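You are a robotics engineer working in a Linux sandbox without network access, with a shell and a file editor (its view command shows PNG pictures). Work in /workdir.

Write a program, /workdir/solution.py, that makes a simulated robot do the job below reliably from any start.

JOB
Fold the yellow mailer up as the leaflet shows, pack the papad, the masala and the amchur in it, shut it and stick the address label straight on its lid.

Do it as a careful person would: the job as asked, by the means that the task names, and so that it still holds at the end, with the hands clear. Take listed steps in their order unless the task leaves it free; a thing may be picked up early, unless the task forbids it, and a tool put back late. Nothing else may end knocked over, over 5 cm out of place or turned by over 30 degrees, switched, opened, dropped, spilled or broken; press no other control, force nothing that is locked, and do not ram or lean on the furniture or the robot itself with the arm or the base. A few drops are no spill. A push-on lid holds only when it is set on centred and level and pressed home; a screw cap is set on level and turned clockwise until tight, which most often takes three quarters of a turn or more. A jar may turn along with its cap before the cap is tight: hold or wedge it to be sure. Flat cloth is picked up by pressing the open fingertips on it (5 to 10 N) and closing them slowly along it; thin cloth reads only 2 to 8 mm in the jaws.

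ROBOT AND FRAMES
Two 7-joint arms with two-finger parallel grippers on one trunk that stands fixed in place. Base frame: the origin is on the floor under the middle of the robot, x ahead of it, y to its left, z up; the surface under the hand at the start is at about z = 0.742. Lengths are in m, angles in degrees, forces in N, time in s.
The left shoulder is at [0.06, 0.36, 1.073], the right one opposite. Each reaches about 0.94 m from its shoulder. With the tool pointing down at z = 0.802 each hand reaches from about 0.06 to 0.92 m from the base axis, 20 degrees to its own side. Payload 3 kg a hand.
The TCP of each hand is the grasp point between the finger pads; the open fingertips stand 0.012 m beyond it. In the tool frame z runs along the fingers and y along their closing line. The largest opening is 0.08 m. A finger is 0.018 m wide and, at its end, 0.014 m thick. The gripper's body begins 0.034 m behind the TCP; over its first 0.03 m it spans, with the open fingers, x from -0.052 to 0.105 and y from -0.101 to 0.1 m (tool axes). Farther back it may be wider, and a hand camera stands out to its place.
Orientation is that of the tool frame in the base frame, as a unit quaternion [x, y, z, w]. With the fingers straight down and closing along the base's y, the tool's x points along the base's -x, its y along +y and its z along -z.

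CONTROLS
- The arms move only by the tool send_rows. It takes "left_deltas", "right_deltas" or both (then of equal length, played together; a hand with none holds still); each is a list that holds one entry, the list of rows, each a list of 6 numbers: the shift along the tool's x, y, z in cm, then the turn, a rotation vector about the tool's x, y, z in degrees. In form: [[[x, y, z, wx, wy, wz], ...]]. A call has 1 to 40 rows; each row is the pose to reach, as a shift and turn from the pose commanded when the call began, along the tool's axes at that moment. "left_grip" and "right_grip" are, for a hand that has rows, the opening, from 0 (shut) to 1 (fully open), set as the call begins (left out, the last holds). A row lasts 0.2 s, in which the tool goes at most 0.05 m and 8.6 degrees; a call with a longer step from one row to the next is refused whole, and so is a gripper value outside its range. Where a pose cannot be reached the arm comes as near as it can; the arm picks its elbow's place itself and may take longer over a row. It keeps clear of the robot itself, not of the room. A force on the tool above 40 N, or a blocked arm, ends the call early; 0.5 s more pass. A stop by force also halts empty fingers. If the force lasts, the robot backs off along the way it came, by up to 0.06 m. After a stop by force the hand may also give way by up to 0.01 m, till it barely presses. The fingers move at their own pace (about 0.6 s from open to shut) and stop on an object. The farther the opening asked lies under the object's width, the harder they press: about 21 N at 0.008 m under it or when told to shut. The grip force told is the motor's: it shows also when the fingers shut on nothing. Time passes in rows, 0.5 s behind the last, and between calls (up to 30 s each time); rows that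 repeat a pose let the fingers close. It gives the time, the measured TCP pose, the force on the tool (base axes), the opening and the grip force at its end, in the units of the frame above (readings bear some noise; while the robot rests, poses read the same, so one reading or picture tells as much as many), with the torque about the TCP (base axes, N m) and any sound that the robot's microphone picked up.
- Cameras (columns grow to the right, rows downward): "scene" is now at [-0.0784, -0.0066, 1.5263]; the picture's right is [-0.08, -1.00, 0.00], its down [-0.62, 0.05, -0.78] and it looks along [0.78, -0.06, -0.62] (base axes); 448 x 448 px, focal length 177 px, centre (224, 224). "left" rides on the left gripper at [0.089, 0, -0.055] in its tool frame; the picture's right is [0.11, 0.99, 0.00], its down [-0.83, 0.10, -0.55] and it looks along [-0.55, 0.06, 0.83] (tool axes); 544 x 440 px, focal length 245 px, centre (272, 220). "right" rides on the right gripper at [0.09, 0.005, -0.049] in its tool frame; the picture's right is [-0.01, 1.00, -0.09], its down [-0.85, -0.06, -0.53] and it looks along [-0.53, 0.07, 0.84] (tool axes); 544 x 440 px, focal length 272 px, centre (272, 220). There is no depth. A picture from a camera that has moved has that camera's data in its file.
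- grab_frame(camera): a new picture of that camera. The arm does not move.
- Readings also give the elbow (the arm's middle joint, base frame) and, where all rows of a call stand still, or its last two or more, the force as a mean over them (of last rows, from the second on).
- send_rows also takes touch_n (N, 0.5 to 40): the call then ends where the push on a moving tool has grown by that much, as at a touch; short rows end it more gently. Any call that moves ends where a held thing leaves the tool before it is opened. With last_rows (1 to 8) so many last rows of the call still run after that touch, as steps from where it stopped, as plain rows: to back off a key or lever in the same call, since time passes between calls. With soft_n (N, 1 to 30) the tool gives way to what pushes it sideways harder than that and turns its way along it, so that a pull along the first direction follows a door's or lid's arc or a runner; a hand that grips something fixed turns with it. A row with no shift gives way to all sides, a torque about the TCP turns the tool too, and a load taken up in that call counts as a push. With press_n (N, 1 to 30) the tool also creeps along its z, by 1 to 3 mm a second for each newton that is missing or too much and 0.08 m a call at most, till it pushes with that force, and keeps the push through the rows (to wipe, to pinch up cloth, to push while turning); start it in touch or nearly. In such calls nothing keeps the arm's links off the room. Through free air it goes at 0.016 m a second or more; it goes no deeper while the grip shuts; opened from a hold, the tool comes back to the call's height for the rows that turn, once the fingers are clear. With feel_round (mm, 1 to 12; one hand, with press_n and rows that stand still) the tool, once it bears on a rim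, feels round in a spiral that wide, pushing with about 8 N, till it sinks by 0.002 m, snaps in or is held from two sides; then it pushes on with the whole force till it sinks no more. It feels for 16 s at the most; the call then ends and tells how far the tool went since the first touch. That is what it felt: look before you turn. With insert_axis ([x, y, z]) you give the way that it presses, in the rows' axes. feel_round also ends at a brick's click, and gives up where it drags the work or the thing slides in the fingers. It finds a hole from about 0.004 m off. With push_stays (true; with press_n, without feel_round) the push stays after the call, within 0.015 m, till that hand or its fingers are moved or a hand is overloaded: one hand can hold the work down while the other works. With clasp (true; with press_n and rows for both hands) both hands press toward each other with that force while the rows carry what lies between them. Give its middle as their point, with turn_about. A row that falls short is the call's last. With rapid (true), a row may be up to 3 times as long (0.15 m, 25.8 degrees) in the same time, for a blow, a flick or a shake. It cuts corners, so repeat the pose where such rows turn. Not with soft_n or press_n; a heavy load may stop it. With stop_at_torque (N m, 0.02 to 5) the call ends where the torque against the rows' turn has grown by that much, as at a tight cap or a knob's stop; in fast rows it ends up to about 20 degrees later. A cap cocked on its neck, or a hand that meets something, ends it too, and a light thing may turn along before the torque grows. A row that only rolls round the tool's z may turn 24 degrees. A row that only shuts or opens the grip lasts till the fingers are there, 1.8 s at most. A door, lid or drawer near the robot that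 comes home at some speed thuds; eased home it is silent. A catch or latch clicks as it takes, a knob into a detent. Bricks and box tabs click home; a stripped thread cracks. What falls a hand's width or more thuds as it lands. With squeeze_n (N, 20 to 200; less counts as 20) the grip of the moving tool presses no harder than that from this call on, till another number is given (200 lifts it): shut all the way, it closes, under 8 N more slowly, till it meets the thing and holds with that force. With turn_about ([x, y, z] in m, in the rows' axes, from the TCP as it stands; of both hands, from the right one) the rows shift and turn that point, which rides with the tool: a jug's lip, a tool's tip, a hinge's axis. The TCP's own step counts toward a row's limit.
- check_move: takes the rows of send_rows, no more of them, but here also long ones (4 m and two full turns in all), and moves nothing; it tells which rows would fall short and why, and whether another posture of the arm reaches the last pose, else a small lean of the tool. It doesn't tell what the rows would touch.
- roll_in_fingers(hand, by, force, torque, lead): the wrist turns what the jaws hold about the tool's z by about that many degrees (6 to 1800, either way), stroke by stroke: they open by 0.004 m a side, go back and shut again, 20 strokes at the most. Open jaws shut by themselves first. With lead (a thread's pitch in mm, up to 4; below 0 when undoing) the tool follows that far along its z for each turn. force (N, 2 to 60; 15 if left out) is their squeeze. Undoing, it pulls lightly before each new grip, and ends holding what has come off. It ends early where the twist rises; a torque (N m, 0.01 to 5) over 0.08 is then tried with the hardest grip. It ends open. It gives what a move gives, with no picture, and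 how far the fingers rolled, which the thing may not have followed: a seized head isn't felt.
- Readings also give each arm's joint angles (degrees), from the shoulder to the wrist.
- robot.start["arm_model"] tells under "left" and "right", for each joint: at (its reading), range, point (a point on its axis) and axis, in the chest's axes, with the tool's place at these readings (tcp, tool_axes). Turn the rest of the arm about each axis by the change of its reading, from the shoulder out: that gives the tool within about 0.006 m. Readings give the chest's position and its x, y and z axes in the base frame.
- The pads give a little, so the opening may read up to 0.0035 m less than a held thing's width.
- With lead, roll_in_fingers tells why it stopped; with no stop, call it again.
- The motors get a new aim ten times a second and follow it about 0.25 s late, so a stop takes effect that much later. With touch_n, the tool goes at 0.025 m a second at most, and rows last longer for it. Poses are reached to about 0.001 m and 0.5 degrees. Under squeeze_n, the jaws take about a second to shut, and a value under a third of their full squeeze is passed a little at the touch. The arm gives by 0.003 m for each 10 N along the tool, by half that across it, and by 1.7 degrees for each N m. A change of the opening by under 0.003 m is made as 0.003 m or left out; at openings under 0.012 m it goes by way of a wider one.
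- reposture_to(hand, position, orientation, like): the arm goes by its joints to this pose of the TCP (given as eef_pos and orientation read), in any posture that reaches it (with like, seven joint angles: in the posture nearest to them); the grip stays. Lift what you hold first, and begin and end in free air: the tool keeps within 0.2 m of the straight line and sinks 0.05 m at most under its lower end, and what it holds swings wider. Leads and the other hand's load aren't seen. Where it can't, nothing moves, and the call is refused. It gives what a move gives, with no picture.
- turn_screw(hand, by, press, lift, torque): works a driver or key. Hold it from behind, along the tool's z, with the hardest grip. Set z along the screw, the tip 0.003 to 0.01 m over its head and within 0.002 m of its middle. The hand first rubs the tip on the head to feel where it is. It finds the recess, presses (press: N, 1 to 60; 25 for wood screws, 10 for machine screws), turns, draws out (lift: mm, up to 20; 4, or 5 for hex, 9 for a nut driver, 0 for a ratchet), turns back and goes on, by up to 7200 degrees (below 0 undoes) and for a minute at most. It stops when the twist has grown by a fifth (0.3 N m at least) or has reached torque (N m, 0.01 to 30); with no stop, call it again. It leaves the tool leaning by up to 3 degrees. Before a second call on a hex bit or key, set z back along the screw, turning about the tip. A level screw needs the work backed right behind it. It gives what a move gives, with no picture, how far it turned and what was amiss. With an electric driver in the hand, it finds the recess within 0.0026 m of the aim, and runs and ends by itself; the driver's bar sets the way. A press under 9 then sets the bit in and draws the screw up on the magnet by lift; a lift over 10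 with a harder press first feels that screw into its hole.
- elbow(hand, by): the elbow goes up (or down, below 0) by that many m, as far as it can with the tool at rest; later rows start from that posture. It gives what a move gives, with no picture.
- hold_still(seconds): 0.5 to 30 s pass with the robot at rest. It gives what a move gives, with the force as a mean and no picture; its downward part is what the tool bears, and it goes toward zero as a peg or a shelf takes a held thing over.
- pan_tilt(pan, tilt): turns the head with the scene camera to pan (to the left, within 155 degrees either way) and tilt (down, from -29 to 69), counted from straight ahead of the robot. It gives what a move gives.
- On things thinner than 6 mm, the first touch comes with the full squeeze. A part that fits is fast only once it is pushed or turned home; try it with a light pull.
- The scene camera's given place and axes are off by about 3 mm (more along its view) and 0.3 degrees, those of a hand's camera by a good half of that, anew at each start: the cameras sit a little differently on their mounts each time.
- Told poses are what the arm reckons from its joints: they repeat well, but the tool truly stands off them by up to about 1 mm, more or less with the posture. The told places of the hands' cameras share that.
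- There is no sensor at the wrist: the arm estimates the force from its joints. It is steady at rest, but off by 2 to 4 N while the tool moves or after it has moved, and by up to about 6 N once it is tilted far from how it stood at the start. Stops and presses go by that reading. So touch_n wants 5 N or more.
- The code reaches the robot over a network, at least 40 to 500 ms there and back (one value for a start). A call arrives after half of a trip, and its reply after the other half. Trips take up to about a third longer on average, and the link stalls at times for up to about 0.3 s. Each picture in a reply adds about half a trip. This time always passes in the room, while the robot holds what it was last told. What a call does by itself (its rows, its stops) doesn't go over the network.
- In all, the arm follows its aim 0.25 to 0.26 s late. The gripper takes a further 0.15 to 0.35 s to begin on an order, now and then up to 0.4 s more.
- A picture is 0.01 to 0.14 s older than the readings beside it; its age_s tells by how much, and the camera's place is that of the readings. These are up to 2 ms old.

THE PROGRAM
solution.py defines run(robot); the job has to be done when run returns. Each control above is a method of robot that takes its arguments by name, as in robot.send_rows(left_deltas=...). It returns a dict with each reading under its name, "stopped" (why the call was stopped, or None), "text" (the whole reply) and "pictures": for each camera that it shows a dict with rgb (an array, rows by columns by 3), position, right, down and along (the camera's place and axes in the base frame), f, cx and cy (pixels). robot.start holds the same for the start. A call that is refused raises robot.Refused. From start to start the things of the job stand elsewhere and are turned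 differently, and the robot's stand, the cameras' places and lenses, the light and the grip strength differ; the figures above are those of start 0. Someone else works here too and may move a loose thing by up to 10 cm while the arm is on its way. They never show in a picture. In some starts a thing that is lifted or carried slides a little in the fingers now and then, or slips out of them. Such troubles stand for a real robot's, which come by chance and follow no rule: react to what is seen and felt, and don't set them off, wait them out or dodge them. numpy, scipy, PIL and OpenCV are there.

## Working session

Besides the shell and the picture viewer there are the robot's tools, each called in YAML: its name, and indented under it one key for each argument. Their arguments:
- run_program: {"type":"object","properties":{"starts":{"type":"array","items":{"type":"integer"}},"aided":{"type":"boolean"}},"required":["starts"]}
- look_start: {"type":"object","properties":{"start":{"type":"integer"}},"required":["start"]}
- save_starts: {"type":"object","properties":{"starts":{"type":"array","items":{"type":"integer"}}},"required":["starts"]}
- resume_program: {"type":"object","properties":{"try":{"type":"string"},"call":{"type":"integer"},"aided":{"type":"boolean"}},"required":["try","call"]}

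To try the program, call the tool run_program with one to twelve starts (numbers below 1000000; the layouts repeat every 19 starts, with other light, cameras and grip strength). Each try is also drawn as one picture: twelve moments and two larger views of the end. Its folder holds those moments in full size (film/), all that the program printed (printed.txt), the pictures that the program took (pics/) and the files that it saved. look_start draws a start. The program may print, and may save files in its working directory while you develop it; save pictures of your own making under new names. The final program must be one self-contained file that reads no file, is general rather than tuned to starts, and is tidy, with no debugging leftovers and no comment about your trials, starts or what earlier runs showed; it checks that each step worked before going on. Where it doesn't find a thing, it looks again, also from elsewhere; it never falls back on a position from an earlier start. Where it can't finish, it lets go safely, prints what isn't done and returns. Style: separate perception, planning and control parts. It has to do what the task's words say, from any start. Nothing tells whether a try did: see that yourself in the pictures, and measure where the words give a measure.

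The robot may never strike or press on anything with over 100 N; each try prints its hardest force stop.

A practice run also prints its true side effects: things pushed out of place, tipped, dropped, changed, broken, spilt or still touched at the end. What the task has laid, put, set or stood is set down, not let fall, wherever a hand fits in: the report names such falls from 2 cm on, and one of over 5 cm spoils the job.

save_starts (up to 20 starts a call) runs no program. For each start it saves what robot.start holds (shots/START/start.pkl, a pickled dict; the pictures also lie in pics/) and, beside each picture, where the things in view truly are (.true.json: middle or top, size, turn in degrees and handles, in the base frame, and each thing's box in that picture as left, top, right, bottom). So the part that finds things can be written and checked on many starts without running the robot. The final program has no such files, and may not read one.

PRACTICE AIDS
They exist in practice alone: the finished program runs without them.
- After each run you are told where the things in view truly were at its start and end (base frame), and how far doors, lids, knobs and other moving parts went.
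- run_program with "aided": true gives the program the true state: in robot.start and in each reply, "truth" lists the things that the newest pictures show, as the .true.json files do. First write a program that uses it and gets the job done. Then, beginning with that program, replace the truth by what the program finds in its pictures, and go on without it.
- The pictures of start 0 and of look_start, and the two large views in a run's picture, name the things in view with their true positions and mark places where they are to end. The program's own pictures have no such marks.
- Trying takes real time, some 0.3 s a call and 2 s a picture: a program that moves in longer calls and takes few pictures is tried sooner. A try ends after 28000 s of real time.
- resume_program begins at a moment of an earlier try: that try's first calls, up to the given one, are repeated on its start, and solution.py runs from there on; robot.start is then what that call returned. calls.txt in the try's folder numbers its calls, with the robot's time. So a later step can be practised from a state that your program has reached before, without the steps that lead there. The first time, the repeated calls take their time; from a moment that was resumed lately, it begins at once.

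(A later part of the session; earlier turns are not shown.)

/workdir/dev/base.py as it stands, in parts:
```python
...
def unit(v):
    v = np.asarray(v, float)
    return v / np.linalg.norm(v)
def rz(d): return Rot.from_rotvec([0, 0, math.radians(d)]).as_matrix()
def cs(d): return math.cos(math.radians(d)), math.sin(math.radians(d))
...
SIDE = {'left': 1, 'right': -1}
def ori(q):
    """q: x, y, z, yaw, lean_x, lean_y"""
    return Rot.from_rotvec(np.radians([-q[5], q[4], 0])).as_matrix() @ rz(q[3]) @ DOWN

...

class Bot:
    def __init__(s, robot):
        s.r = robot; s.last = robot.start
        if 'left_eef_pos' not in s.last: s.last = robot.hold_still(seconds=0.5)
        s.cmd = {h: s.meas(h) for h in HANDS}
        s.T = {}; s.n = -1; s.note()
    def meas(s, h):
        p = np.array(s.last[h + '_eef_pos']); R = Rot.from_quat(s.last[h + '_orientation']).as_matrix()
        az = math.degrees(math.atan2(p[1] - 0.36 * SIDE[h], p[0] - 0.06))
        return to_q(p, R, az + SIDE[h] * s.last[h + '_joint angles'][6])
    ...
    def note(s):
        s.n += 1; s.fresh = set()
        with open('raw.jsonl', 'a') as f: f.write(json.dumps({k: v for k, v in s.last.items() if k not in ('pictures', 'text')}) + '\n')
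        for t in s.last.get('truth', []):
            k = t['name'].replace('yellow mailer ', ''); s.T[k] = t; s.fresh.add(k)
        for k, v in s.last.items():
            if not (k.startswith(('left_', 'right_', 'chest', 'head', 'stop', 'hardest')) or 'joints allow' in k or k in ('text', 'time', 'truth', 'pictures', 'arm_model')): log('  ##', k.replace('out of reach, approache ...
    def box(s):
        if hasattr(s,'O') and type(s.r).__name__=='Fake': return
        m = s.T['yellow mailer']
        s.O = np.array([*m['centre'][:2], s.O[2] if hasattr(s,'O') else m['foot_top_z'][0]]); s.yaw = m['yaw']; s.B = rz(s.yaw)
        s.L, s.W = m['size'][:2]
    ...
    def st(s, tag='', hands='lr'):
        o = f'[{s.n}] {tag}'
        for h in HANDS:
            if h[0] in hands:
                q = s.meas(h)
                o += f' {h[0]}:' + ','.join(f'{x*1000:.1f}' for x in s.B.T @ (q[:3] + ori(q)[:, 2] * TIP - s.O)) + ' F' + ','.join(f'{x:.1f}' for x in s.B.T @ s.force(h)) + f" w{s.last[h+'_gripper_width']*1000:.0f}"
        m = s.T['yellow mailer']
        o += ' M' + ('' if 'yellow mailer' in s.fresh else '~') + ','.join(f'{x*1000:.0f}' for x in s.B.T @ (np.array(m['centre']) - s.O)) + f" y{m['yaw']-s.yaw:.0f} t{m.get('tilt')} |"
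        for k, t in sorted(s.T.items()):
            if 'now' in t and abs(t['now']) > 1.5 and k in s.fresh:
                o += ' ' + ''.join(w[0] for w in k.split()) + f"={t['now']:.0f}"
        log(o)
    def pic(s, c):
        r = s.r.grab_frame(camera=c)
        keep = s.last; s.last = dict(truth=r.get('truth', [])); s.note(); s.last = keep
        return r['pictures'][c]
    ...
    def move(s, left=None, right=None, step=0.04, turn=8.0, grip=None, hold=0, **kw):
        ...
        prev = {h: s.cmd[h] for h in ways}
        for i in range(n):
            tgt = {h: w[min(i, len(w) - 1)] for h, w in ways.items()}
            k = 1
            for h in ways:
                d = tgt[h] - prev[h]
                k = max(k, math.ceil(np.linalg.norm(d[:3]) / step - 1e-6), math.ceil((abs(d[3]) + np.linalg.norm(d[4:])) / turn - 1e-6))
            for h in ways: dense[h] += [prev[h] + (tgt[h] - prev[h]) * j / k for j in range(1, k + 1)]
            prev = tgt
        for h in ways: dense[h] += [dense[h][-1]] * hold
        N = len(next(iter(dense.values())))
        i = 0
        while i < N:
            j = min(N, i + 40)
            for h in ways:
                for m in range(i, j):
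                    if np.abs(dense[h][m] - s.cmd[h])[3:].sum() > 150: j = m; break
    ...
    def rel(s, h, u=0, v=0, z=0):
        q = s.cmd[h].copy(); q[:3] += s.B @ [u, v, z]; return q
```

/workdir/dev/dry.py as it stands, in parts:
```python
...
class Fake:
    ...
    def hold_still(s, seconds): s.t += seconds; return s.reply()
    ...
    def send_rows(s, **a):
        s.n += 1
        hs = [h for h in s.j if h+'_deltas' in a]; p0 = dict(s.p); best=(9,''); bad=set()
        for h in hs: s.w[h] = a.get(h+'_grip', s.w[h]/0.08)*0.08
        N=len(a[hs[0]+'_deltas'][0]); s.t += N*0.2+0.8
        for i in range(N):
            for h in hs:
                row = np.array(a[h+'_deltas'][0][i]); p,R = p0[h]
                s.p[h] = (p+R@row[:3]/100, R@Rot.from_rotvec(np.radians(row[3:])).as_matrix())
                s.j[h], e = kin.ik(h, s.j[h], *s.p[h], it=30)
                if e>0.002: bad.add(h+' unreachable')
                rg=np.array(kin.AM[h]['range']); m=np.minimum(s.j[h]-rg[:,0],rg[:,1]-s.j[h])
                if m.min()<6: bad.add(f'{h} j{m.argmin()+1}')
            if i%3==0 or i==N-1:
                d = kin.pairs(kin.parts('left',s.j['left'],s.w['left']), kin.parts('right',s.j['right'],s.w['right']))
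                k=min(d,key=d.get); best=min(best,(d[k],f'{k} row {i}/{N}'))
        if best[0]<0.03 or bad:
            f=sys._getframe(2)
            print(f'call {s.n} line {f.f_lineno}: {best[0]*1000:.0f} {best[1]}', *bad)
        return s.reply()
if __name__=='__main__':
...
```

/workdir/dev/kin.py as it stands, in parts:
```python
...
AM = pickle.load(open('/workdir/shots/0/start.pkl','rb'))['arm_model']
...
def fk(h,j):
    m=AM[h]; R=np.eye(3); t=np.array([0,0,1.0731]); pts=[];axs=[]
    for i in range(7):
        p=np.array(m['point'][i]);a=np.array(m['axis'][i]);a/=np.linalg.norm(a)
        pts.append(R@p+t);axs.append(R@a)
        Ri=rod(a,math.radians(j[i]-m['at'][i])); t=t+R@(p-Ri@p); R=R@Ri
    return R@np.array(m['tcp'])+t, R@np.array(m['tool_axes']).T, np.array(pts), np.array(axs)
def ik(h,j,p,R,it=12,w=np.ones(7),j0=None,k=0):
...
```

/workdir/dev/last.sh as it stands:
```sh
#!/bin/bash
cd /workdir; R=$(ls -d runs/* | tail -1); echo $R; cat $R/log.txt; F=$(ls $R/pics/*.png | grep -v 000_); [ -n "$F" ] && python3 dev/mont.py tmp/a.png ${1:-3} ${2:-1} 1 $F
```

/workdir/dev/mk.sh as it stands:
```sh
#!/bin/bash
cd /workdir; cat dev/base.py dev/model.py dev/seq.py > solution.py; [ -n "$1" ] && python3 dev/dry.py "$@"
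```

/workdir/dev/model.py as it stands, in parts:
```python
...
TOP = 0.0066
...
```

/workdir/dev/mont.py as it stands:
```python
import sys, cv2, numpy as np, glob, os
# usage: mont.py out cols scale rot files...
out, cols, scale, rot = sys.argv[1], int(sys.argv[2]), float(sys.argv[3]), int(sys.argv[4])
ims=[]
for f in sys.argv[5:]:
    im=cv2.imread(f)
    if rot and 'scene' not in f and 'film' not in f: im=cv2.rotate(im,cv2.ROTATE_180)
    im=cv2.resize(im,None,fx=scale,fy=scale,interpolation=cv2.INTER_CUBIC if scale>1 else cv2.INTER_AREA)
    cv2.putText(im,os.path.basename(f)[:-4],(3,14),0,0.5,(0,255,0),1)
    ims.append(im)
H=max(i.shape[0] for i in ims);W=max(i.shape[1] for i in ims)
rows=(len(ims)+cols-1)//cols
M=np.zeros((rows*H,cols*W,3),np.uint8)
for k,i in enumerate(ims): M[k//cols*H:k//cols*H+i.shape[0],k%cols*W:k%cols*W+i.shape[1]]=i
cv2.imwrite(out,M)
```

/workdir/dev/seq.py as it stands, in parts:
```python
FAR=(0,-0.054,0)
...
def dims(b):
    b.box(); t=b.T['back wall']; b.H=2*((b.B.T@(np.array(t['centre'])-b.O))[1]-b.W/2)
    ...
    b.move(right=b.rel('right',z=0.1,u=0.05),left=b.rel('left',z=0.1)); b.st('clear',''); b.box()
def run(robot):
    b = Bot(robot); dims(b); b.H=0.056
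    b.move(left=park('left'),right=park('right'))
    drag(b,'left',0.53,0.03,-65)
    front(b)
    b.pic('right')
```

```bash
cd /workdir; cp dev/seq.py dev/seq1.py; python3 - <<'EOF'
s=open('dev/seq.py').read()
s=s[:s.index('def run(')]+'''
def wait(b,t):
    b.last=b.r.hold_still(seconds=t); b.note(); b.st(f'wait{t}','')
def run(robot):
    b = Bot(robot); dims(b); b.H=0.056; b.O[2]=0.7377
    P=b.P; H=b.H-0.0015; hv=-b.W/2; U=0.05
    def push(a):
        c,s=cs(a)
        if a<=90: return P(U,hv-H*c-0.0015*s,max(0.001,H*s-0.012),0,(10,1),FAR)
        r=H-0.012; d=0.0015
        return P(U,hv-r*c-d*s,0.0015+r*s-d*c,0,(10,1),FAR)
    b.move(right=[push(a) for a in range(75,39,-5)]); b.st('rel','r'); wait(b,15)
    b.move(left=[b.rel('left',z=0.004),P(-0.14,0.02,0.01,-270,(0,15)),P(-0.14,0.02,0.07,-270,(0,15)),P(-0.17,0.0,0.07,-180),P(-0.17,0.0,0.007,-180)],grip={'left':0.8})
    b.move(left=P(-0.17,0.0,-0.003,-180),step=0.0015); b.st('hold')
    for i,A in enumerate((120,120,140,155,170,180)):
        b.move(right=[push(a) for a in np.arange(40,A+1,10)]+[push(A)]); b.st(f'fold{A}','r')
        if i==1: wait(b,30)
        b.move(right=[push(a) for a in np.arange(A,39,-10)]); b.st('rel','r')
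    wait(b,30)
    b.pic('right')
'''
open('dev/seq.py','w').write(s)
EOF
dev/mk.sh 3 runs/018_start3 27
```

```text
time 124 calls 15
```

resume_program:
  try: "runs/018_start3"
  call: 27
  aided: true

```text
start 3: the program ran to its end; ended at 201 s after 20 calls; force stops 1, the hardest at 40 N; side effects: parcel is still touched; parcel front is still touched; parcel left front ear is still touched; picture: runs/019_start3/film.png
truly, at the start (base frame, m): yellow mailer middle [0.543, 0.049, 0.739], turned -89.0 degrees; papad middle [0.458, 0.416, 0.747], turned 4.0 degrees; yellow mailer inside top [0.547, 0.049, 0.74], turned -89.0 degrees; masala middle [0.639, 0.458, 0.747], turned 0.0 degrees; amchur middle [0.612, 0.359, 0.747], turned 178.0 degrees; address label middle [0.703, -0.347, 0.813], turned -51.0 degrees; yellow mailer right inner wall middle [0.546, -0.129, 0.739], turned to -0.0 degrees (shut 90.0, open 0.0); yellow mailer right wall top middle [0.546, -0.098, 0.739], turned to -0.0 degrees (shut 90.0, open 0.0); yellow mailer right outer wall middle [0.545, -0.067, 0.739], turned to -0.0 degrees (shut 90.0, open 0.0); yellow mailer right back ear middle [0.624, -0.058, 0.739], turned to 0.0 degrees (shut 90.0, open 0.0); yellow mailer right front ear middle [0.466, -0.06, 0.739], turned to -0.0 degrees (shut 90.0, open 0.0); yellow mailer right lid wing middle [0.705, -0.046, 0.739], turned to 0.0 degrees (shut 90.0, open 0.0); yellow mailer back wall middle [0.624, 0.05, 0.739], turned to -0.0 degrees (shut 90.0, open 0.0); yellow mailer front wall middle [0.463, 0.048, 0.739], turned to 0.0 degrees (shut 90.0, open 0.0); yellow mailer lid middle [0.703, 0.052, 0.739], turned to -0.0 degrees (shut 90.0, open 0.0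); label feeder middle [0.738, -0.319, 0.775], turned -51.0 degrees
truly, at the end (base frame, m): yellow mailer middle [0.576, 0.161, 0.739], turned -53.0 degrees; papad middle [0.458, 0.416, 0.747], turned 4.0 degrees; yellow mailer inside top [0.579, 0.164, 0.74], turned -53.0 degrees; masala middle [0.639, 0.458, 0.747], turned 0.0 degrees; amchur middle [0.598, 0.374, 0.747], turned -170.0 degrees; yellow mailer left outer wall middle [0.505, 0.254, 0.739], turned to 0.0 degrees (shut 90.0, open 0.0); yellow mailer left front ear middle [0.448, 0.199, 0.744], turned to -0.9 degrees (shut 90.0, open 0.0); yellow mailer left wall top middle [0.487, 0.279, 0.739], turned to 0.5 degrees (shut 90.0, open 0.0); yellow mailer front wall middle [0.512, 0.113, 0.744], turned to 10.8 degrees (shut 90.0, open 0.0); yellow mailer left back ear middle [0.574, 0.295, 0.739], turned to 0.1 degrees (shut 90.0, open 0.0); yellow mailer left inner wall middle [0.468, 0.303, 0.739], turned to 0.0 degrees (shut 90.0, open 0.0); yellow mailer back wall middle [0.64, 0.21, 0.739], turned to -0.0 degrees (shut 90.0, open 0.0); yellow mailer left lid wing middle [0.645, 0.336, 0.739], turned to 0.3 degrees (shut 90.0, open 0.0); yellow mailer right outer wall middle [0.647, 0.068, 0.739], turned to -0.0 degrees (shut 90.0, open 0.0); yellow mailer right front ear middle [0.579, 0.027, 0.744], turned to 0.0 degrees (shut 90.0, open 0.0); yellow mailer lid middle [0.703, 0.258, 0.739], turned to 0.0 degrees (shut 90.0, open 0.0)
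truly, parts that move: yellow mailer right inner wall turns from 90 (shut) to 0 (open) degrees: -0 at the start, -0 to -0 on the way, -0 at the end; yellow mailer right wall top turns from 90 (shut) to 0 (open) degrees: -0 at the start, -0 to -0 on the way, -0 at the end; yellow mailer right outer wall turns from 90 (shut) to 0 (open) degrees: -0 at the start, -0 to 0.1 on the way, -0 at the end; yellow mailer right back ear turns from 90 (shut) to 0 (open) degrees: 0 at the start, 0 to 0 on the way, 0 at the end; yellow mailer right front ear turns from 90 (shut) to 0 (open) degrees: -0 at the start, -0 to -0 on the way, 0 at the end; yellow mailer right lid wing turns from 90 (shut) to 0 (open) degrees: 0 at the start, 0 to 0 on the way, 0 at the end; yellow mailer back wall turns from 90 (shut) to 0 (open) degrees: -0 at the start, -0 to 0.1 on the way, -0 at the end; yellow mailer front wall turns from 90 (shut) to 0 (open) degrees: 0 at the start, 0 to 114.7 on the way, 10.8 at the end
```

```bash
cd /workdir; dev/last.sh
```

```text
runs/019_start3
[1] rel r:49.9,-150.0,23.6 F-1.1,0.1,2.5 w80 M0,0,1 y0 t0 | fw=62
[2] wait15 M0,0,1 y0 t0 | fw=62
STOP in row 5 (left hand): the force on the tool passed its limit at 40 N (the readings are from after the stop); the commanded pose is now the mea
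[5] hold l:-168.9,2.0,3.6 F4.2,1.6,13.3 w64 r:50.6,-149.5,23.7 F-0.8,1.1,3.1 w80 M-119,51,1 y31 t0 | fw=19 lfe=-2
[6] fold120 r:50.5,-86.9,39.2 F0.5,1.3,3.3 w80 M-119,51,1 y31 t0 | fw=18 lfe=-2
[7] rel r:50.8,-149.7,23.3 F0.7,3.2,1.4 w80 M-119,51,1 y31 t0 | fw=17
[8] fold120 r:50.3,-87.4,39.4 F0.7,-1.1,2.4 w80 M-119,51,1 y31 t0 | fw=16
[9] wait30 M-119,51,1 y31 t0 | fw=12
[10] rel r:50.2,-149.2,23.3 F-1.6,0.7,1.3 w80 M-119,51,1 y31 t0 | fw=12
[11] fold140 r:50.1,-75.1,30.4 F1.0,-0.8,0.5 w80 M-119,51,1 y31 t0 | fw=12
[12] rel r:50.5,-149.4,23.7 F1.4,-0.4,0.8 w80 M-119,51,1 y31 t0 | fw=12
[13] fold155 r:49.9,-69.1,21.5 F-1.0,0.2,3.5 w80 M-119,51,1 y31 t0 | fw=12
[14] rel r:50.3,-146.9,27.1 F2.3,1.0,3.1 w80 M-119,51,1 y31 t0 | fw=11
[15] fold170 r:50.5,-65.2,11.1 F2.5,1.2,1.1 w80 M-119,51,1 y31 t0 | fw=11
[16] rel r:50.3,-149.8,23.3 F0.2,1.6,4.3 w80 M-119,51,1 y31 t0 | fw=11
[17] fold180 r:50.5,-64.5,3.4 F0.1,-0.9,1.2 w80 M-119,51,1 y31 t0 | fw=11
[18] rel r:49.5,-149.7,23.6 F1.2,0.8,1.6 w80 M-119,51,1 y31 t0 | fw=11
[19] wait30 M-119,51,1 y31 t0 | fw=11
```

```bash
cd /workdir; sed -i "s/left=\[b.rel('left',z=0.004),P(-0.14,0.02,0.01,-270,(0,15)),P(-0.14,0.02,0.07,-270,(0,15)),P(-0.17,0.0,0.07,-180),P(-0.17,0.0,0.007,-180)\]/left=[b.rel('left',z=0.03),P(-0.18,0.02,0.07,-270,(0,15)),P(-0.18,0.0,0.07,-180),P(-0.18,0.0,0.007,-180)]/; s/P(-0.17,0.0,-0.003,-180)/P(-0.18,0.0,-0.003,-180)/" dev/seq.py; dev/mk.sh
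```

```text
(no output)
```

resume_program:
  try: "runs/018_start3"
  call: 27
  aided: true

```text
start 3: the program ran to its end; ended at 196 s after 19 calls; force stops 1, the hardest at 44 N; side effects: parcel left inner is still touched; picture: runs/020_start3/film.png
truly, at the start (base frame, m): yellow mailer middle [0.543, 0.049, 0.739], turned -89.0 degrees; papad middle [0.458, 0.416, 0.747], turned 4.0 degrees; yellow mailer inside top [0.547, 0.049, 0.74], turned -89.0 degrees; masala middle [0.639, 0.458, 0.747], turned 0.0 degrees; amchur middle [0.612, 0.359, 0.747], turned 178.0 degrees; address label middle [0.703, -0.347, 0.813], turned -51.0 degrees; yellow mailer right inner wall middle [0.546, -0.129, 0.739], turned to -0.0 degrees (shut 90.0, open 0.0); yellow mailer right wall top middle [0.546, -0.098, 0.739], turned to -0.0 degrees (shut 90.0, open 0.0); yellow mailer right outer wall middle [0.545, -0.067, 0.739], turned to -0.0 degrees (shut 90.0, open 0.0); yellow mailer right back ear middle [0.624, -0.058, 0.739], turned to 0.0 degrees (shut 90.0, open 0.0); yellow mailer right front ear middle [0.466, -0.06, 0.739], turned to -0.0 degrees (shut 90.0, open 0.0); yellow mailer right lid wing middle [0.705, -0.046, 0.739], turned to 0.0 degrees (shut 90.0, open 0.0); yellow mailer back wall middle [0.624, 0.05, 0.739], turned to -0.0 degrees (shut 90.0, open 0.0); yellow mailer front wall middle [0.463, 0.048, 0.739], turned to 0.0 degrees (shut 90.0, open 0.0); yellow mailer lid middle [0.703, 0.052, 0.739], turned to -0.0 degrees (shut 90.0, open 0.0); label feeder middle [0.738, -0.319, 0.775], turned -51.0 degrees
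truly, at the end (base frame, m): yellow mailer middle [0.544, 0.038, 0.739], turned -82.0 degrees; papad middle [0.458, 0.416, 0.747], turned 4.0 degrees; yellow mailer inside top [0.548, 0.038, 0.741], turned -82.0 degrees; masala middle [0.639, 0.458, 0.747], turned 0.0 degrees; yellow mailer left inner wall middle [0.52, 0.214, 0.739], turned to 0.2 degrees (shut 90.0, open 0.0); yellow mailer left wall top middle [0.524, 0.184, 0.739], turned to -0.1 degrees (shut 90.0, open 0.0); yellow mailer left outer wall middle [0.528, 0.153, 0.739], turned to -0.0 degrees (shut 90.0, open 0.0); yellow mailer left front ear middle [0.471, 0.137, 0.765], turned to -8.3 degrees (shut 90.0, open 0.0); yellow mailer left back ear middle [0.608, 0.155, 0.739], turned to 0.2 degrees (shut 90.0, open 0.0); yellow mailer front wall middle [0.489, 0.03, 0.766], turned to 84.5 degrees (shut 90.0, open 0.0); yellow mailer left lid wing middle [0.69, 0.155, 0.739], turned to 0.1 degrees (shut 90.0, open 0.0); yellow mailer back wall middle [0.624, 0.048, 0.739], turned to -0.0 degrees (shut 90.0, open 0.0); yellow mailer lid middle [0.702, 0.059, 0.739], turned to 0.0 degrees (shut 90.0, open 0.0); yellow mailer tuck flap middle [0.777, 0.069, 0.739], turned to 0.0 degrees (shut 90.0, open 0.0); yellow mailer right lid wing middle [0.715, -0.037, 0.739], turned to 0.0 degrees (shut 90.0, open 0.0); mailer leaflet middle [0.925, 0.15, 0.87], turned -79.0 degrees
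truly, parts that move: yellow mailer right inner wall turns from 90 (shut) to 0 (open) degrees: -0 at the start, -0 to -0 on the way, -0 at the end; yellow mailer right wall top turns from 90 (shut) to 0 (open) degrees: -0 at the start, -0 to -0 on the way, 0 at the end; yellow mailer right outer wall turns from 90 (shut) to 0 (open) degrees: -0 at the start, -0 to 0.1 on the way, 0.1 at the end; yellow mailer right back ear turns from 90 (shut) to 0 (open) degrees: 0 at the start, 0 to 0 on the way, 0 at the end; yellow mailer right front ear turns from 90 (shut) to 0 (open) degrees: -0 at the start, -17.2 to -0 on the way, -8.3 at the end; yellow mailer right lid wing turns from 90 (shut) to 0 (open) degrees: 0 at the start, 0 to 0 on the way, 0 at the end; yellow mailer back wall turns from 90 (shut) to 0 (open) degrees: -0 at the start, -0 to 0.1 on the way, -0 at the end; yellow mailer front wall turns from 90 (shut) to 0 (open) degrees: 0 at the start, 0 to 146.1 on the way, 84.5 at the end
```

```bash
cd /workdir; dev/last.sh
```

```text
runs/020_start3
[1] rel r:49.9,-150.0,23.6 F-1.1,0.1,2.5 w80 M0,0,1 y0 t0 | fw=62
[2] wait15 M0,0,1 y0 t0 | fw=62
STOP in row 21 (left hand): the force on the tool passed its limit at 44 N (the readings are from after the stop); the commanded pose is now the me
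[4] hold l:-180.4,0.3,2.9 F-2.1,-6.2,17.0 w64 r:50.2,-149.8,23.7 F0.1,-0.1,0.2 w80 M0,0,1 y0 t0 | fw=62
[5] fold120 r:50.2,-87.2,40.5 F2.6,-3.5,3.6 w80 M-1,4,1 y1 t0 | fw=113
[6] rel r:49.9,-150.3,24.0 F0.8,1.1,1.5 w80 M-1,4,1 y1 t0 | fw=63
[7] fold120 r:49.9,-87.0,40.8 F-2.8,-2.5,3.1 w80 M-1,4,1 y1 t0 | fw=114
[8] wait30 M0,4,1 y1 t0 | fw=113
[9] rel r:50.3,-149.7,23.9 F0.5,0.7,3.4 w80 M0,4,1 y1 t0 | fw=66
[10] fold140 r:49.9,-74.9,32.7 F-2.0,-2.2,6.0 w80 M0,4,1 y1 t0 | fw=134
[11] rel r:50.0,-149.5,23.7 F1.9,0.4,2.0 w80 M0,4,1 y1 t0 | fw=72
[12] fold155 r:49.4,-69.5,27.1 F0.3,-7.0,13.5 w79 M-1,4,1 y1 t0 | fw=140 lfe=-5 rfe=-5
[13] rel r:49.9,-147.1,27.4 F-0.1,2.6,0.4 w80 M-1,4,1 y1 t0 | fw=77
[14] fold170 r:49.3,-64.7,21.6 F3.0,-11.2,27.1 w79 M-0,6,1 y2 t0 | fw=144 lfe=-11 rfe=-11
[15] rel r:50.3,-149.6,23.4 F1.3,1.6,3.4 w80 M-0,5,1 y2 t0 | fw=82 lfe=-4 rfe=-4
[16] fold180 r:49.4,-63.7,18.3 F3.8,-13.1,34.1 w79 M-0,6,1 y2 t0 | fw=146 lfe=-17 rfe=-17
[17] rel r:50.3,-150.7,23.5 F0.1,0.4,2.8 w80 M-0,6,1 y2 t0 | fw=84 lfe=-8 rfe=-8
[18] wait30 M-0,6,1 y2 t0 | fw=84 lfe=-8 rfe=-8
```

```bash
cd /workdir; python3 - <<'EOF'
s=open('dev/base.py').read()
a=s.index("            k = 1\n"); e=s.index("            prev = tgt")
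s=s[:a]+'''            far = max(np.linalg.norm((tgt[h] - prev[h])[:3]) for h in ways)
            ang = max(abs((tgt[h] - prev[h])[3]) + np.linalg.norm((tgt[h] - prev[h])[4:]) for h in ways)
            for h in ways: dense[h] += [prev[h] + (tgt[h] - prev[h]) * t for t in eased(far, ang, step, turn)]
'''+s[e:]
s=s.replace("class Bot:",'''def eased(far, ang, step, turn):
    n = 1
    while True:
        i = np.arange(n)
        size = np.minimum(0.006 + 0.011 * np.minimum(i + 0.6, n - 1 - i), min(step, turn * max(far, 1e-6) / max(ang, 1e-6)))
        if n == 1: size = np.minimum(0.012, [min(step, turn * max(far, 1e-6) / max(ang, 1e-6))])
        if size.sum() >= max(far, 1e-6) * (1 - 1e-6): return np.cumsum(size) / size.sum()
        n += 1

class Bot:''')
s=s.replace("''.join(w[0] for w in k.split())","''.join(w[0] for w in k.replace(' wall','').split())")
open('dev/base.py','w').write(s)
EOF
cat > dev/seq.py <<'EOF'
def sync(b,*hs):
    for h in hs: b.cmd[h]=b.meas(h)
def park(h): return np.array([0.45,0.33*SIDE[h],1.0,0,0,0.])
def wait(b,t):
    b.last=b.r.hold_still(seconds=t); b.note(); b.st(f'wait{t}','')
def go(b,h,way,grip=None,**k): return b.move(**{h:way},grip=None if grip is None else {h:grip},**k)
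def up(q,z):
    q=q.copy(); q[2]+=z; return q
def hold(b,h,q,grip,F=18,over=0.08):
    """q: touching pose"""
    go(b,h,[up(q,over),up(q,0.004)],grip)
    go(b,h,up(q,-F/3000),step=0.0015); b.st('hold',h[0])
def unhold(b,h,z=0.09): go(b,h,up(b.cmd[h],z))
def drag(b,h,x,y,yaw):
    s=-SIDE[h]; Q=lambda: b.P(s*(b.L/2+b.H/2),0,0.003,90*s-90)
    hold(b,h,Q(),0.95,6)
    b.O[:2]=x,y; b.yaw=yaw; b.B=rz(yaw)
    go(b,h,up(Q(),-0.002),step=0.01,turn=4); b.st('dragged',h[0])
    unhold(b,h); b.box()
def pry(b,h,hinge,out,R,xdir,sgn,F,top=35,normal=None):
    """hinge: (u,v) under the contact; out: unit (u,v) from hinge to the edge; sgn: which finger"""
    hinge,out=np.array(hinge),np.array(out,float); off=(0,sgn*0.054,0)
    def arc(a,r=R,z=0):
        c,s=cs(a); return b.P(*(hinge+out*(r*c+0.0015*s)),0.0015+r*s-0.0015*c+z,xdir,-out,off)
    go(b,h,[arc(0,R+0.007,0.04),arc(0,R+0.007,0.004)],1)
    go(b,h,[arc(0,R+0.006,-0.0005),arc(0)],step=0.0015)
    n=np.r_[-out if normal is None else normal,0.25]; n=ori(b.cmd[h]).T@b.B@unit(n)
    go(b,h,[arc(0)]*5+[arc(a) for a in (1.5,3,6,9,*range(12,top+1,4),*range(top-4,top//2,-4))],press_n=F,insert_axis=list(map(float,n))); b.st('pried')
    go(b,h,b.rel(h,*(out*0.02)),step=0.006); b.st('off',''); sync(b,h)
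def swing(b,hinge,out,R,xdir,sgn,a,lean=(0,0),h0=0.012,w=0.08):
    hinge,out=np.array(hinge),np.array(out,float); c,s=cs(a)
    tilt=-(np.array(lean)@out)
    r,hh=(R,min(h0,max(0,R*s-0.001))) if a<=90+tilt else (R-h0,0)
    return b.P(*(hinge+out*(r*c+0.0015*s)),0.0015+r*s-0.0015*c,xdir,np.array(lean)-out,(0,sgn*(w/2+0.014),-hh))
def front(b):
    P=b.P; R=b.H-0.0015; hv=-b.W/2
    hold(b,'left',P(-0.04,0.01,0.0045,-90,(0,15)),1); go(b,'left',b.rel('left',v=-0.003))
    go(b,'right',P(0.2,-0.15,0.1,0))
    pry(b,'right',(0.04,hv),(0,-1),R,0,-1,9)
    go(b,'left',up(b.cmd['left'],0.015)); b.box()
    hold(b,'left',P(-0.075,0.015,0.0045,-90,(0,15)),1,over=0.01); go(b,'left',b.rel('left',v=-0.003))
    S=lambda a: swing(b,(0.06,hv),(0,-1),R,0,-1,a,(np.clip((a-10)/4,0,15),0))
    q=S(5); q[:3]+=b.B@[0,-0.008,0]
    go(b,'right',q,step=0.01)
    go(b,'right',[S(a) for a in range(5,141,5)]); b.st('front')
    go(b,'right',[S(a) for a in range(140,49,-10)]); b.st('rel','')
    go(b,'right',b.rel('right',u=0.15,v=-0.02,z=0.08)); b.box()
def back(b):
    P=b.P; w=b.L/2-0.011; R=b.H+b.W-0.0033-0.0075-0.02/3; hinge=(w+0.02,b.W/2)
    go(b,'left',up(b.cmd['left'],0.015))
    hold(b,'left',P(-0.05,-0.005,0.004,-90,(0,10)),1,over=0.01)
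    go(b,'right',P(0.2,0.15,0.1,-19))
    pry(b,'right',hinge,(0,1),R,-19,1,6,top=32,normal=(-0.32,-0.95))
    S=lambda a: swing(b,hinge,(0,1),R,-19+min(19,a/4),1,a,(np.clip((a-8),0,25),0),0.015)
    q=S(2); q[:3]+=b.B@[0,0.008,0]
    go(b,'right',q,step=0.01)
    go(b,'right',[S(a) for a in range(2,63,4)]); b.st('back')
    go(b,'right',[S(a) for a in range(62,30,-4)]); b.st('rel','')
    unhold(b,'left',0.08)
    go(b,'left',P(-0.19,0,0.08))
    hold(b,'left',P(-b.L/2-0.09,0,0.004,-180,(-10,0)),0.8); b.box()
    go(b,'right',[S(a) for a in range(30,139,4)]); b.st('back')
    go(b,'right',[S(a) for a in range(138,55,-4)]); b.st('rel','')
    go(b,'right',[b.rel('right',u=0.1,v=0.01),P(0.22,-0.03,0.12)])
    unhold(b,'left',0.08); go(b,'left',P(-0.2,0,0.08)); b.st('clear',''); b.box()
def ears(b,h):
    s=-SIDE[h]; e=b.L/2-0.0033; nm='right' if s>0 else 'left'
    for t,wall in ((-1,'front'),(1,'back')):
        c,sn=cs(b.T[wall+' wall']['now'] if b.T[wall+' wall']['now']>5 else 72)
        along=np.array([0,t*c,sn]); inward=np.array([0,-t*sn,c]); side=np.array([s,0,0.])
        def E(a,r=0.45*b.W-0.010):
            c,sn=cs(a); d=side*c+inward*sn; n=-side*sn+inward*c
            lean=(0,0) if t<0 else (0,-np.interp(a,(30,100),(25,3)))
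            m=ori(b.P(0,0,0,-90,lean)).T@b.B@n
            p=np.array([s*e,t*b.W/2,0.0015])+along*(0.69*b.H+0.003)+d*r-n*(0.0015+0.009*abs(m[0])+0.007*abs(m[1])+max(0,m[2])*0.013)
            return b.P(*p,-90,lean,(0,s*0.047,-0.013))
        q=E(-8); q[:3]+=b.B@[s*0.035,0,0]
        go(b,h,[up(q,0.02)+np.r_[b.B@[s*0.03,0,0],0,0,0],q],1)
        go(b,h,[E(a) for a in range(-8,145,8)]); b.st('ear',h[0])
        go(b,h,[E(a) for a in range(140,45,-15)]); b.st('rel','')
        go(b,h,b.rel(h,u=s*0.04))
def side(b,h):
    s=-SIDE[h]; a0=b.L/2; R=2*b.H+TOP-0.002; V=-0.02; hinge=(s*a0,V); H=b.H
    pry(b,h,hinge,(s,0),R,-90,s,5,top=32)
    S=lambda a,w=0.08,l=0: swing(b,hinge,(s,0),R,-90,s,a,(s*l,0),0.014,w)
    q=S(2); q[:3]+=b.B@[s*0.008,0,0]
    go(b,h,q,step=0.01)
    go(b,h,[S(a) for a in range(2,51,4)]); b.st('side50',h[0])
    w=0.045
    go(b,h,[S(50,w)],w/0.08,step=0.005)
    go(b,h,[S(a,w,(a-50)/2) for a in range(54,91,4)]); b.st('side90',h[0])
    def roll(f):
        f1=min(90,f*0.6); c1,s1=cs(f1); c,sn=cs(f)
        r=np.interp(f,(0,60,90),(H-0.016,H-0.016,0.042))
        u=a0-TOP*s1-r*sn+0.0015*c; z=0.0015+H+TOP*c1+r*c+0.0015*sn
        l=20
        return b.P(s*u,V,z,-90,(s*l,0),(0,s*(w/2+0.014),0))
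    go(b,h,[roll(f) for f in range(0,46,9)]); b.st('roll45',h[0])
    go(b,h,[roll(f) for f in range(45,91,9)]); b.st('roll90',h[0])
    def astride(depth,w,l=0): return b.P(s*(a0+0.002),V/2,H+0.003-depth,-90,(s*l,0),(0,-s*w/2,0))
    go(b,h,astride(0.025,w,12),step=0.004); b.st('roll',h[0])
    go(b,h,astride(0.028,w-0.004,5),0.034/0.08,step=0.002,hold=2); b.st('roll',h[0])
    go(b,h,astride(0.034,0.034),step=0.003); b.st('roll',h[0])
    go(b,h,astride(0.036,0.022),0.022/0.08,step=0.002,hold=1); b.st('roll',h[0])
    go(b,h,astride(0.038,0.0106),0,step=0.002,hold=2); b.st('shut',h[0])
    go(b,h,b.cmd[h],0.5,hold=3); b.st('open',h[0])
    unhold(b,h); b.st('',''); b.pic(h)
def run(robot):
    b = Bot(robot); b.box(); b.H=0.056; b.O[2]=0.7377
    b.move(left=park('left'),right=park('right'))
    drag(b,'left',0.53,0.03,-75)
    front(b); back(b)
    hold(b,'left',b.P(-0.11,0,0.004,-90,(1,8)),1); b.box()
    ears(b,'right'); b.pic('right'); b.box(); side(b,'right')
EOF
dev/mk.sh 3
```

```text
call 11 line 170: 24 ('l5ah', 'l6') row 8/9
call 12 line 170: 19 ('l5ah', 'l6') row 15/19
call 13 line 170: 26 ('l5ah', 'l6') row 0/4
call 19 line 170: 29 ('body', 'body') row 27/28
call 20 line 170: 29 ('body', 'body') row 0/10
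call 26 line 170: 101 ('l6', 'l5m') row 10/11 right unreachable
call 27 line 170: 99 ('l6', 'l5m') row 8/9 right unreachable
call 28 line 170: 99 ('l6', 'l5m') row 3/18 right unreachable
call 29 line 170: 106 ('pilot', 'body') row 0/4 right unreachable
call 30 line 170: 100 ('l6', 'l5m') row 5/6 right unreachable
call 31 line 170: 8 ('body', 'body') row 15/16 right unreachable right j2 right j4
call 32 line 170: 14 ('body', 'body') row 0/8 right unreachable right j2
call 37 line 170: 231 ('box', 'box') row 15/28 right unreachable right j2 right j4
call 38 line 170: 280 ('l5ah', 'fing') row 0/21 right unreachable right j2
call 39 line 170: 315 ('box', 'fing') row 0/21 right unreachable right j2
call 44 line 170: 270 ('body', 'body') row 0/10 right unreachable right j2
call 45 line 170: 192 ('body', 'body') row 21/22 right unreachable right j2
call 46 line 170: 193 ('body', 'body') row 0/7 right unreachable right j2
call 47 line 170: 246 ('body', 'body') row 0/4 right unreachable right j2
call 48 line 170: 294 ('body', 'body') row 0/11 right unreachable right j2
call 49 line 170: 128 ('body', 'body') row 21/22 right unreachable right j2
call 50 line 170: 127 ('body', 'body') row 0/7 right unreachable right j2
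call 51 line 170: 190 ('body', 'body') row 0/4 right unreachable right j2
call 52 line 170: 215 ('body', 'body') row 0/10 right unreachable right j2
call 53 line 170: 280 ('body', 'body') row 0/9 right unreachable right j2
call 54 line 170: 275 ('body', 'body') row 12/18 right unreachable right j2
call 55 line 170: 301 ('body', 'body') row 0/4 right unreachable right j2
call 56 line 170: 325 ('body', 'body') row 0/5 right unreachable right j2
call 57 line 170: 263 ('body', 'body') row 12/13 right unreachable right j2
call 58 line 170: 252 ('body', 'body') row 3/4 right unreachable right j2
call 59 line 170: 169 ('body', 'body') row 9/10 right unreachable right j2
call 60 line 170: 171 ('body', 'fing') row 5/6 right unreachable right j2
call 61 line 170: 172 ('body', 'fing') row 3/6 right unreachable right j2
call 62 line 170: 179 ('body', 'fing') row 0/5 right unreachable right j2
call 63 line 170: 165 ('body', 'body') row 4/5 right unreachable right j2
call 64 line 170: 164 ('body', 'body') row 2/3 right unreachable right j2
call 65 line 170: 145 ('body', 'body') row 4/5 right unreachable right j2
call 66 line 170: 131 ('body', 'body') row 5/6 right unreachable right j2
call 67 line 170: 122 ('body', 'body') row 3/4 right unreachable right j2
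call 68 line 170: 96 ('body', 'body') row 5/6 right unreachable right j2
time 182 calls 68
```

```bash
cd /workdir; python3 - <<'EOF'
s=open('dev/dry.py').read()
s=s.replace("""                s.j[h], e = kin.ik(h, s.j[h], *s.p[h], it=30)
                if e>0.002: bad.add(h+' unreachable')""","""                j, e = kin.ik(h, s.j[h], *s.p[h], it=30)
                if e>0.002: bad.add(h+' unreachable')
                else: s.j[h]=j""")
s=s.replace("""            f=sys._getframe(2)
""","""            f=sys._getframe(2)
            while f.f_code.co_name in ('go','move'): f=f.f_back
""").replace("line {f.f_lineno}:","{f.f_code.co_name}+{f.f_lineno-f.f_code.co_firstlineno}:").replace("best[0]<0.03","best[0]<0.025")
open('dev/dry.py','w').write(s)
s=open('dev/seq.py').read()
a=s.index("def back(b)"); e=s.index("def ears(")
s=s[:a]+'''def back(b):
    P=b.P; w=b.L/2-0.011; R=b.H+b.W-0.0033-0.0075-0.02/3; hinge=(-w-0.02,b.W/2)
    go(b,'left',[up(b.cmd['left'],0.07),P(-0.2,0.15,0.1,-161)])
    hold(b,'right',P(0.06,-0.005,0.004,-90,(0,10)),1)
    pry(b,'left',hinge,(0,1),R,-161,-1,6,top=32,normal=(0.32,-0.95))
    S=lambda a: swing(b,hinge,(0,1),R,-161-min(19,a/4),-1,a,(-np.clip((a-8),0,25),0),0.015)
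    q=S(2); q[:3]+=b.B@[0,0.008,0]
    go(b,'left',q,step=0.01)
    go(b,'left',[S(a) for a in range(2,63,4)]); b.st('back')
    go(b,'left',[S(a) for a in range(62,25,-4)]); b.st('rel','')
    unhold(b,'right',0.08)
    go(b,'right',P(0.19,0,0.08))
    Q=lambda: P(b.L/2+0.085,0,0.004,0,(10,0))
    hold(b,'right',Q(),0.85,12); b.box()
    go(b,'left',[S(a) for a in range(26,139,4)]); b.st('back')
    go(b,'left',[S(a) for a in range(138,55,-4)]); b.st('rel','')
    go(b,'left',[b.rel('left',u=-0.1,v=0.01),park('left')])
    go(b,'right',up(b.cmd['right'],0.002))
    slide(b,'right',0.53,0.03,-90)
'''+s[e:]
a=s.index("def drag("); e=s.index("def pry(")
s=s[:a]+'''def drag(b,h,x,y,yaw):
    s=-SIDE[h]
    hold(b,h,b.P(s*(b.L/2+b.H/2),0,0.003,90*s-90),0.95,6)
    slide(b,h,x,y,yaw)
def slide(b,h,x,y,yaw):
    q=b.cmd[h]; loc=b.B.T@(q[:3]-b.O); O=b.O.copy(); y0=b.yaw; way=[]
    for t in np.linspace(0,1,9)[1:]:
        b.O[:2]=O[:2]+t*(np.array([x,y])-O[:2]); b.yaw=y0+t*(yaw-y0); b.B=rz(b.yaw)
        way.append(np.r_[b.O+b.B@loc,q[3]+b.yaw-y0,rz(b.yaw-y0)[:2,:2]@q[4:]])
    go(b,h,way,step=0.012,turn=5); b.st('dragged',h[0])
    unhold(b,h); b.box()
'''+s[e:]
s=s[:s.index("def run(")]+'''def run(robot):
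    b = Bot(robot); b.box(); b.H=0.056; b.O[2]=0.7377
    b.move(left=park('left'),right=park('right'))
    drag(b,'right',0.53,0.03,-50); go(b,'right',park('right'))
    front(b); back(b)
    go(b,'right',b.P(0.2,0,0.09))
    hold(b,'right',b.P(0.11,0,0.004,-90,(-1,8)),1); b.box()
    ears(b,'left'); b.pic('left'); b.box(); side(b,'left')
'''
s=s.replace("P(-0.04,0.01,0.0045","P(-0.015,0.01,0.0045").replace("(0.04,hv)","(0.03,hv)").replace("P(0.2,-0.15,0.1,0)","P(0.1,-0.22,0.1,0)")
open('dev/seq.py','w').write(s)
EOF
dev/mk.sh 3
```

```text
call 11 pry+5: 5 ('cam', 'body') row 9/10
call 12 pry+6: 4 ('cam', 'body') row 8/9
call 13 pry+8: 3 ('cam', 'body') row 12/19
call 14 pry+9: 4 ('cam', 'body') row 0/4
call 15 front+5: 10 ('cam', 'body') row 1/2
call 16 hold+2: 18 ('cam', 'body') row 0/6
call 46 ears+12: 128 ('body', 'body') row 12/13 left j3
call 47 ears+13: 25 ('body', 'body') row 21/22 left j3
call 50 ears+12: 119 ('body', 'body') row 0/11 left j3 left unreachable
call 51 ears+13: 19 ('body', 'body') row 21/22 left j3 left unreachable
call 52 ears+14: 22 ('body', 'body') row 0/7 left j3 left unreachable
call 53 ears+15: 66 ('body', 'body') row 0/4 left j3 left unreachable
call 54 pry+5: 66 ('body', 'body') row 0/10 left j3 left unreachable
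call 61 side+9: 81 ('body', 'body') row 9/10 left j3
call 62 side+16: 52 ('body', 'body') row 5/6 left j3
call 63 side+17: 19 ('body', 'body') row 5/6 left j3
call 64 side+19: -9 ('body', 'body') row 4/5 left j3
call 65 side+20: -15 ('body', 'body') row 3/5
call 66 side+21: -18 ('body', 'body') row 2/3
call 67 side+22: -17 ('body', 'body') row 0/5
call 68 side+23: -11 ('body', 'body') row 0/6
call 69 side+24: -6 ('body', 'body') row 0/4
call 70 unhold+0: -6 ('body', 'body') row 0/6
time 195 calls 70
```

```bash
cd /workdir; python3 - <<'EOF'
s=open('dev/seq.py').read()
s=s.replace("P(-0.015,0.01,0.0045","P(-0.035,0.015,0.0045").replace("(0.03,hv)","(0.035,hv)")
s=s.replace("""    hold(b,'right',b.P(0.11,0,0.004,-90,(-1,8)),1); b.box()
""","""    hold(b,'right',b.P(b.L/2+0.075,0,0.003,-90),0.55,14); b.box()
""")
s=s.replace("""    pry(b,h,hinge,(s,0),R,-90,s,5,top=32)
""","""    o='left' if h=='right' else 'right'
    unhold(b,o,0.015); hold(b,o,b.P(-s*0.085,0,0.0045,-90,(s,8)),1,14,0.01)
    pry(b,h,hinge,(s,0),R,-90,s,5,top=32)
""")
s=s.replace("""    def roll(f):
""","""    unhold(b,o,0.015); hold(b,o,b.P(-s*(b.L/2+0.075),0,0.003,-90),0.55,14,0.01)
    def roll(f):
""")
s=s.replace("""b.st('side90',h[0])
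""","""b.st('side90',h[0])
    go(b,h,[S(a,w,max(0,a-50)/2) for a in range(86,37,-6)]); b.st('rel',h[0])
""").replace("""    go(b,h,[roll(f) for f in range(0,46,9)])""","""    b.box(); go(b,h,[S(a,w,max(0,a-50)/2) for a in range(42,91,4)]); b.st('side90',h[0])
    go(b,h,[roll(f) for f in range(0,46,9)])""")
open('dev/seq.py','w').write(s)
EOF
dev/mk.sh 3; cat > tmp/k.py <<'EOF'
import sys,json; sys.path.insert(0,'/workdir/dev')
from kin import *
print(AM['left']['range'],AM['right']['range'])
rs=[r for r in map(json.loads,open(sys.argv[1]+'/raw.jsonl')) if 'time' in r]
for h in ('left','right'):
    j=np.array(rs[0][h+'_joint angles'])
    for n,(a,b) in enumerate(zip(rs,rs[1:])):
        Ra,Rb=Rot.from_quat(a[h+'_orientation']),Rot.from_quat(b[h+'_orientation'])
        for t in np.linspace(0,1,10): j,e=ik(h,j,np.array(a[h+'_eef_pos'])*(1-t)+t*np.array(b[h+'_eef_pos']),(Ra*Rot.from_rotvec(t*(Ra.inv()*Rb).as_rotvec())).as_matrix())
        if n%int(sys.argv[2])==0: print(h,n+1,j.round(),np.round(b[h+'_joint angles']))
EOF
python3 tmp/k.py runs/018_start3 9
```

```text
call 46 ears+12: 175 ('body', 'body') row 12/13 left j3
call 47 ears+13: 75 ('body', 'body') row 21/22 left j3
call 50 ears+12: 172 ('body', 'body') row 0/11 left j3 left unreachable
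call 51 ears+13: 75 ('body', 'body') row 21/22 left j3 left unreachable
call 52 ears+14: 77 ('body', 'body') row 0/7 left j3 left unreachable
call 53 ears+15: 122 ('body', 'body') row 0/4 left j3 left unreachable
call 57 pry+5: 41 ('body', 'body') row 0/10 left j3 left unreachable
call 64 side+11: 62 ('body', 'body') row 9/10 left j3
call 69 side+20: 126 ('body', 'body') row 12/13 left j3
call 70 side+21: 94 ('body', 'body') row 5/6 left j3
call 71 side+22: 67 ('body', 'body') row 5/6 left j3
call 72 side+24: 46 ('body', 'body') row 4/5 left j3
time 211 calls 78
[[-164.0, 164.0], [-99.0, 99.0], [-164.0, 164.0], [6.0, 174.0], [-164.0, 164.0], [-33.0, 179.0], [-209.0, 119.0]] [[-164.0, 164.0], [-99.0, 99.0], [-164.0, 164.0], [6.0, 174.0], [-164.0, 164.0], [-33.0, 179.0], [-209.0, 119.0]]
left 1 [  2. -22.   3. 153.   1.  49.   3.] [  2. -22.   3. 153.   1.  49.   3.]
left 10 [ -16.   55.   47.  109.  -41.   51. -121.] [ -15.   54.   46.  109.  -39.   50. -122.]
left 19 [ -19.   53.   47.  112.  -41.   50. -122.] [ -19.   53.   46.  112.  -40.   49. -123.]
left 28 [ -26.   44.   57.  115.  -34.   57. -125.] [ -25.   43.   56.  115.  -33.   57. -126.]
right 1 [ 10. -22.  -6. 153.  -3.  49.   6.] [ 10. -22.  -5. 153.  -2.  49.   6.]
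right 10 [ 46.  28.   2. 139.  -2.  14. -45.] [ 46.  28.   2. 139.  -1.  14. -45.]
right 19 [  3.  27.  34. 142.  13.   7. -75.] [  2.  27.  34. 142.  12.   7. -74.]
right 28 [-18.   4.  53. 149.  32.  25. -89.] [-16.   4.  51. 149.  32.  25. -89.]
```

```bash
cd /workdir; sed -i 's/0.45,0.33\*SIDE\[h\],1.0/0.58,0.28*SIDE[h],0.98/' dev/seq.py; python3 - <<'EOF'
s=open('/workdir/dev/dry.py').read()
s=s.replace("        if best[0]<0.025 or bad:","        if os.environ.get('J') and s.n%int(os.environ['J'])==0: print(s.n,*[(s.j[h].round().astype(int).tolist(),round(kin.fk(h,s.j[h])[2][3][2],2)) for h in s.j])\n        if best[0]<0.025 or bad:")
open('/workdir/dev/dry.py','w').write(s)
EOF
J=7 dev/mk.sh 3
```

```text
7 ([17, 35, 13, 121, 13, 31, 56], np.float64(1.29)) ([6, 3, 3, 129, 0, 48, 9], np.float64(1.38))
14 ([17, 36, 13, 121, 13, 29, 56], np.float64(1.28)) ([23, 22, 9, 147, -15, 13, -84], np.float64(1.34))
21 ([15, 33, 14, 129, 15, 26, 53], np.float64(1.3)) ([3, 25, 25, 139, -2, 21, -102], np.float64(1.33))
28 ([-1, 32, 9, 119, -11, 29, -14], np.float64(1.3)) ([28, 44, 6, 102, -8, 44, 0], np.float64(1.24))
35 ([-18, 34, 24, 127, -4, 9, -32], np.float64(1.29)) ([-2, 48, 26, 102, -16, 38, -101], np.float64(1.23))
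42 ([-44, 5, 53, 129, -5, 48, 13], np.float64(1.38)) ([-6, 20, 28, 137, 1, 22, -71], np.float64(1.35))
49 ([-23, 24, 32, 144, -41, 19, 46], np.float64(1.33)) ([23, 32, 2, 130, -4, 18, 28], np.float64(1.3))
56 ([5, 29, 0, 132, -71, 2, 75], np.float64(1.31)) ([26, 38, 6, 116, -1, 34, 32], np.float64(1.27))
63 ([-24, 19, 37, 142, -29, 26, 37], np.float64(1.35)) ([26, 38, 6, 116, -1, 34, 32], np.float64(1.27))
70 ([-30, 29, 50, 141, -10, 14, 24], np.float64(1.32)) ([23, 32, 2, 130, -4, 18, 28], np.float64(1.3))
77 ([6, 31, 19, 130, -25, 22, 46], np.float64(1.31)) ([23, 32, 2, 130, -4, 18, 28], np.float64(1.3))
time 211 calls 78
```

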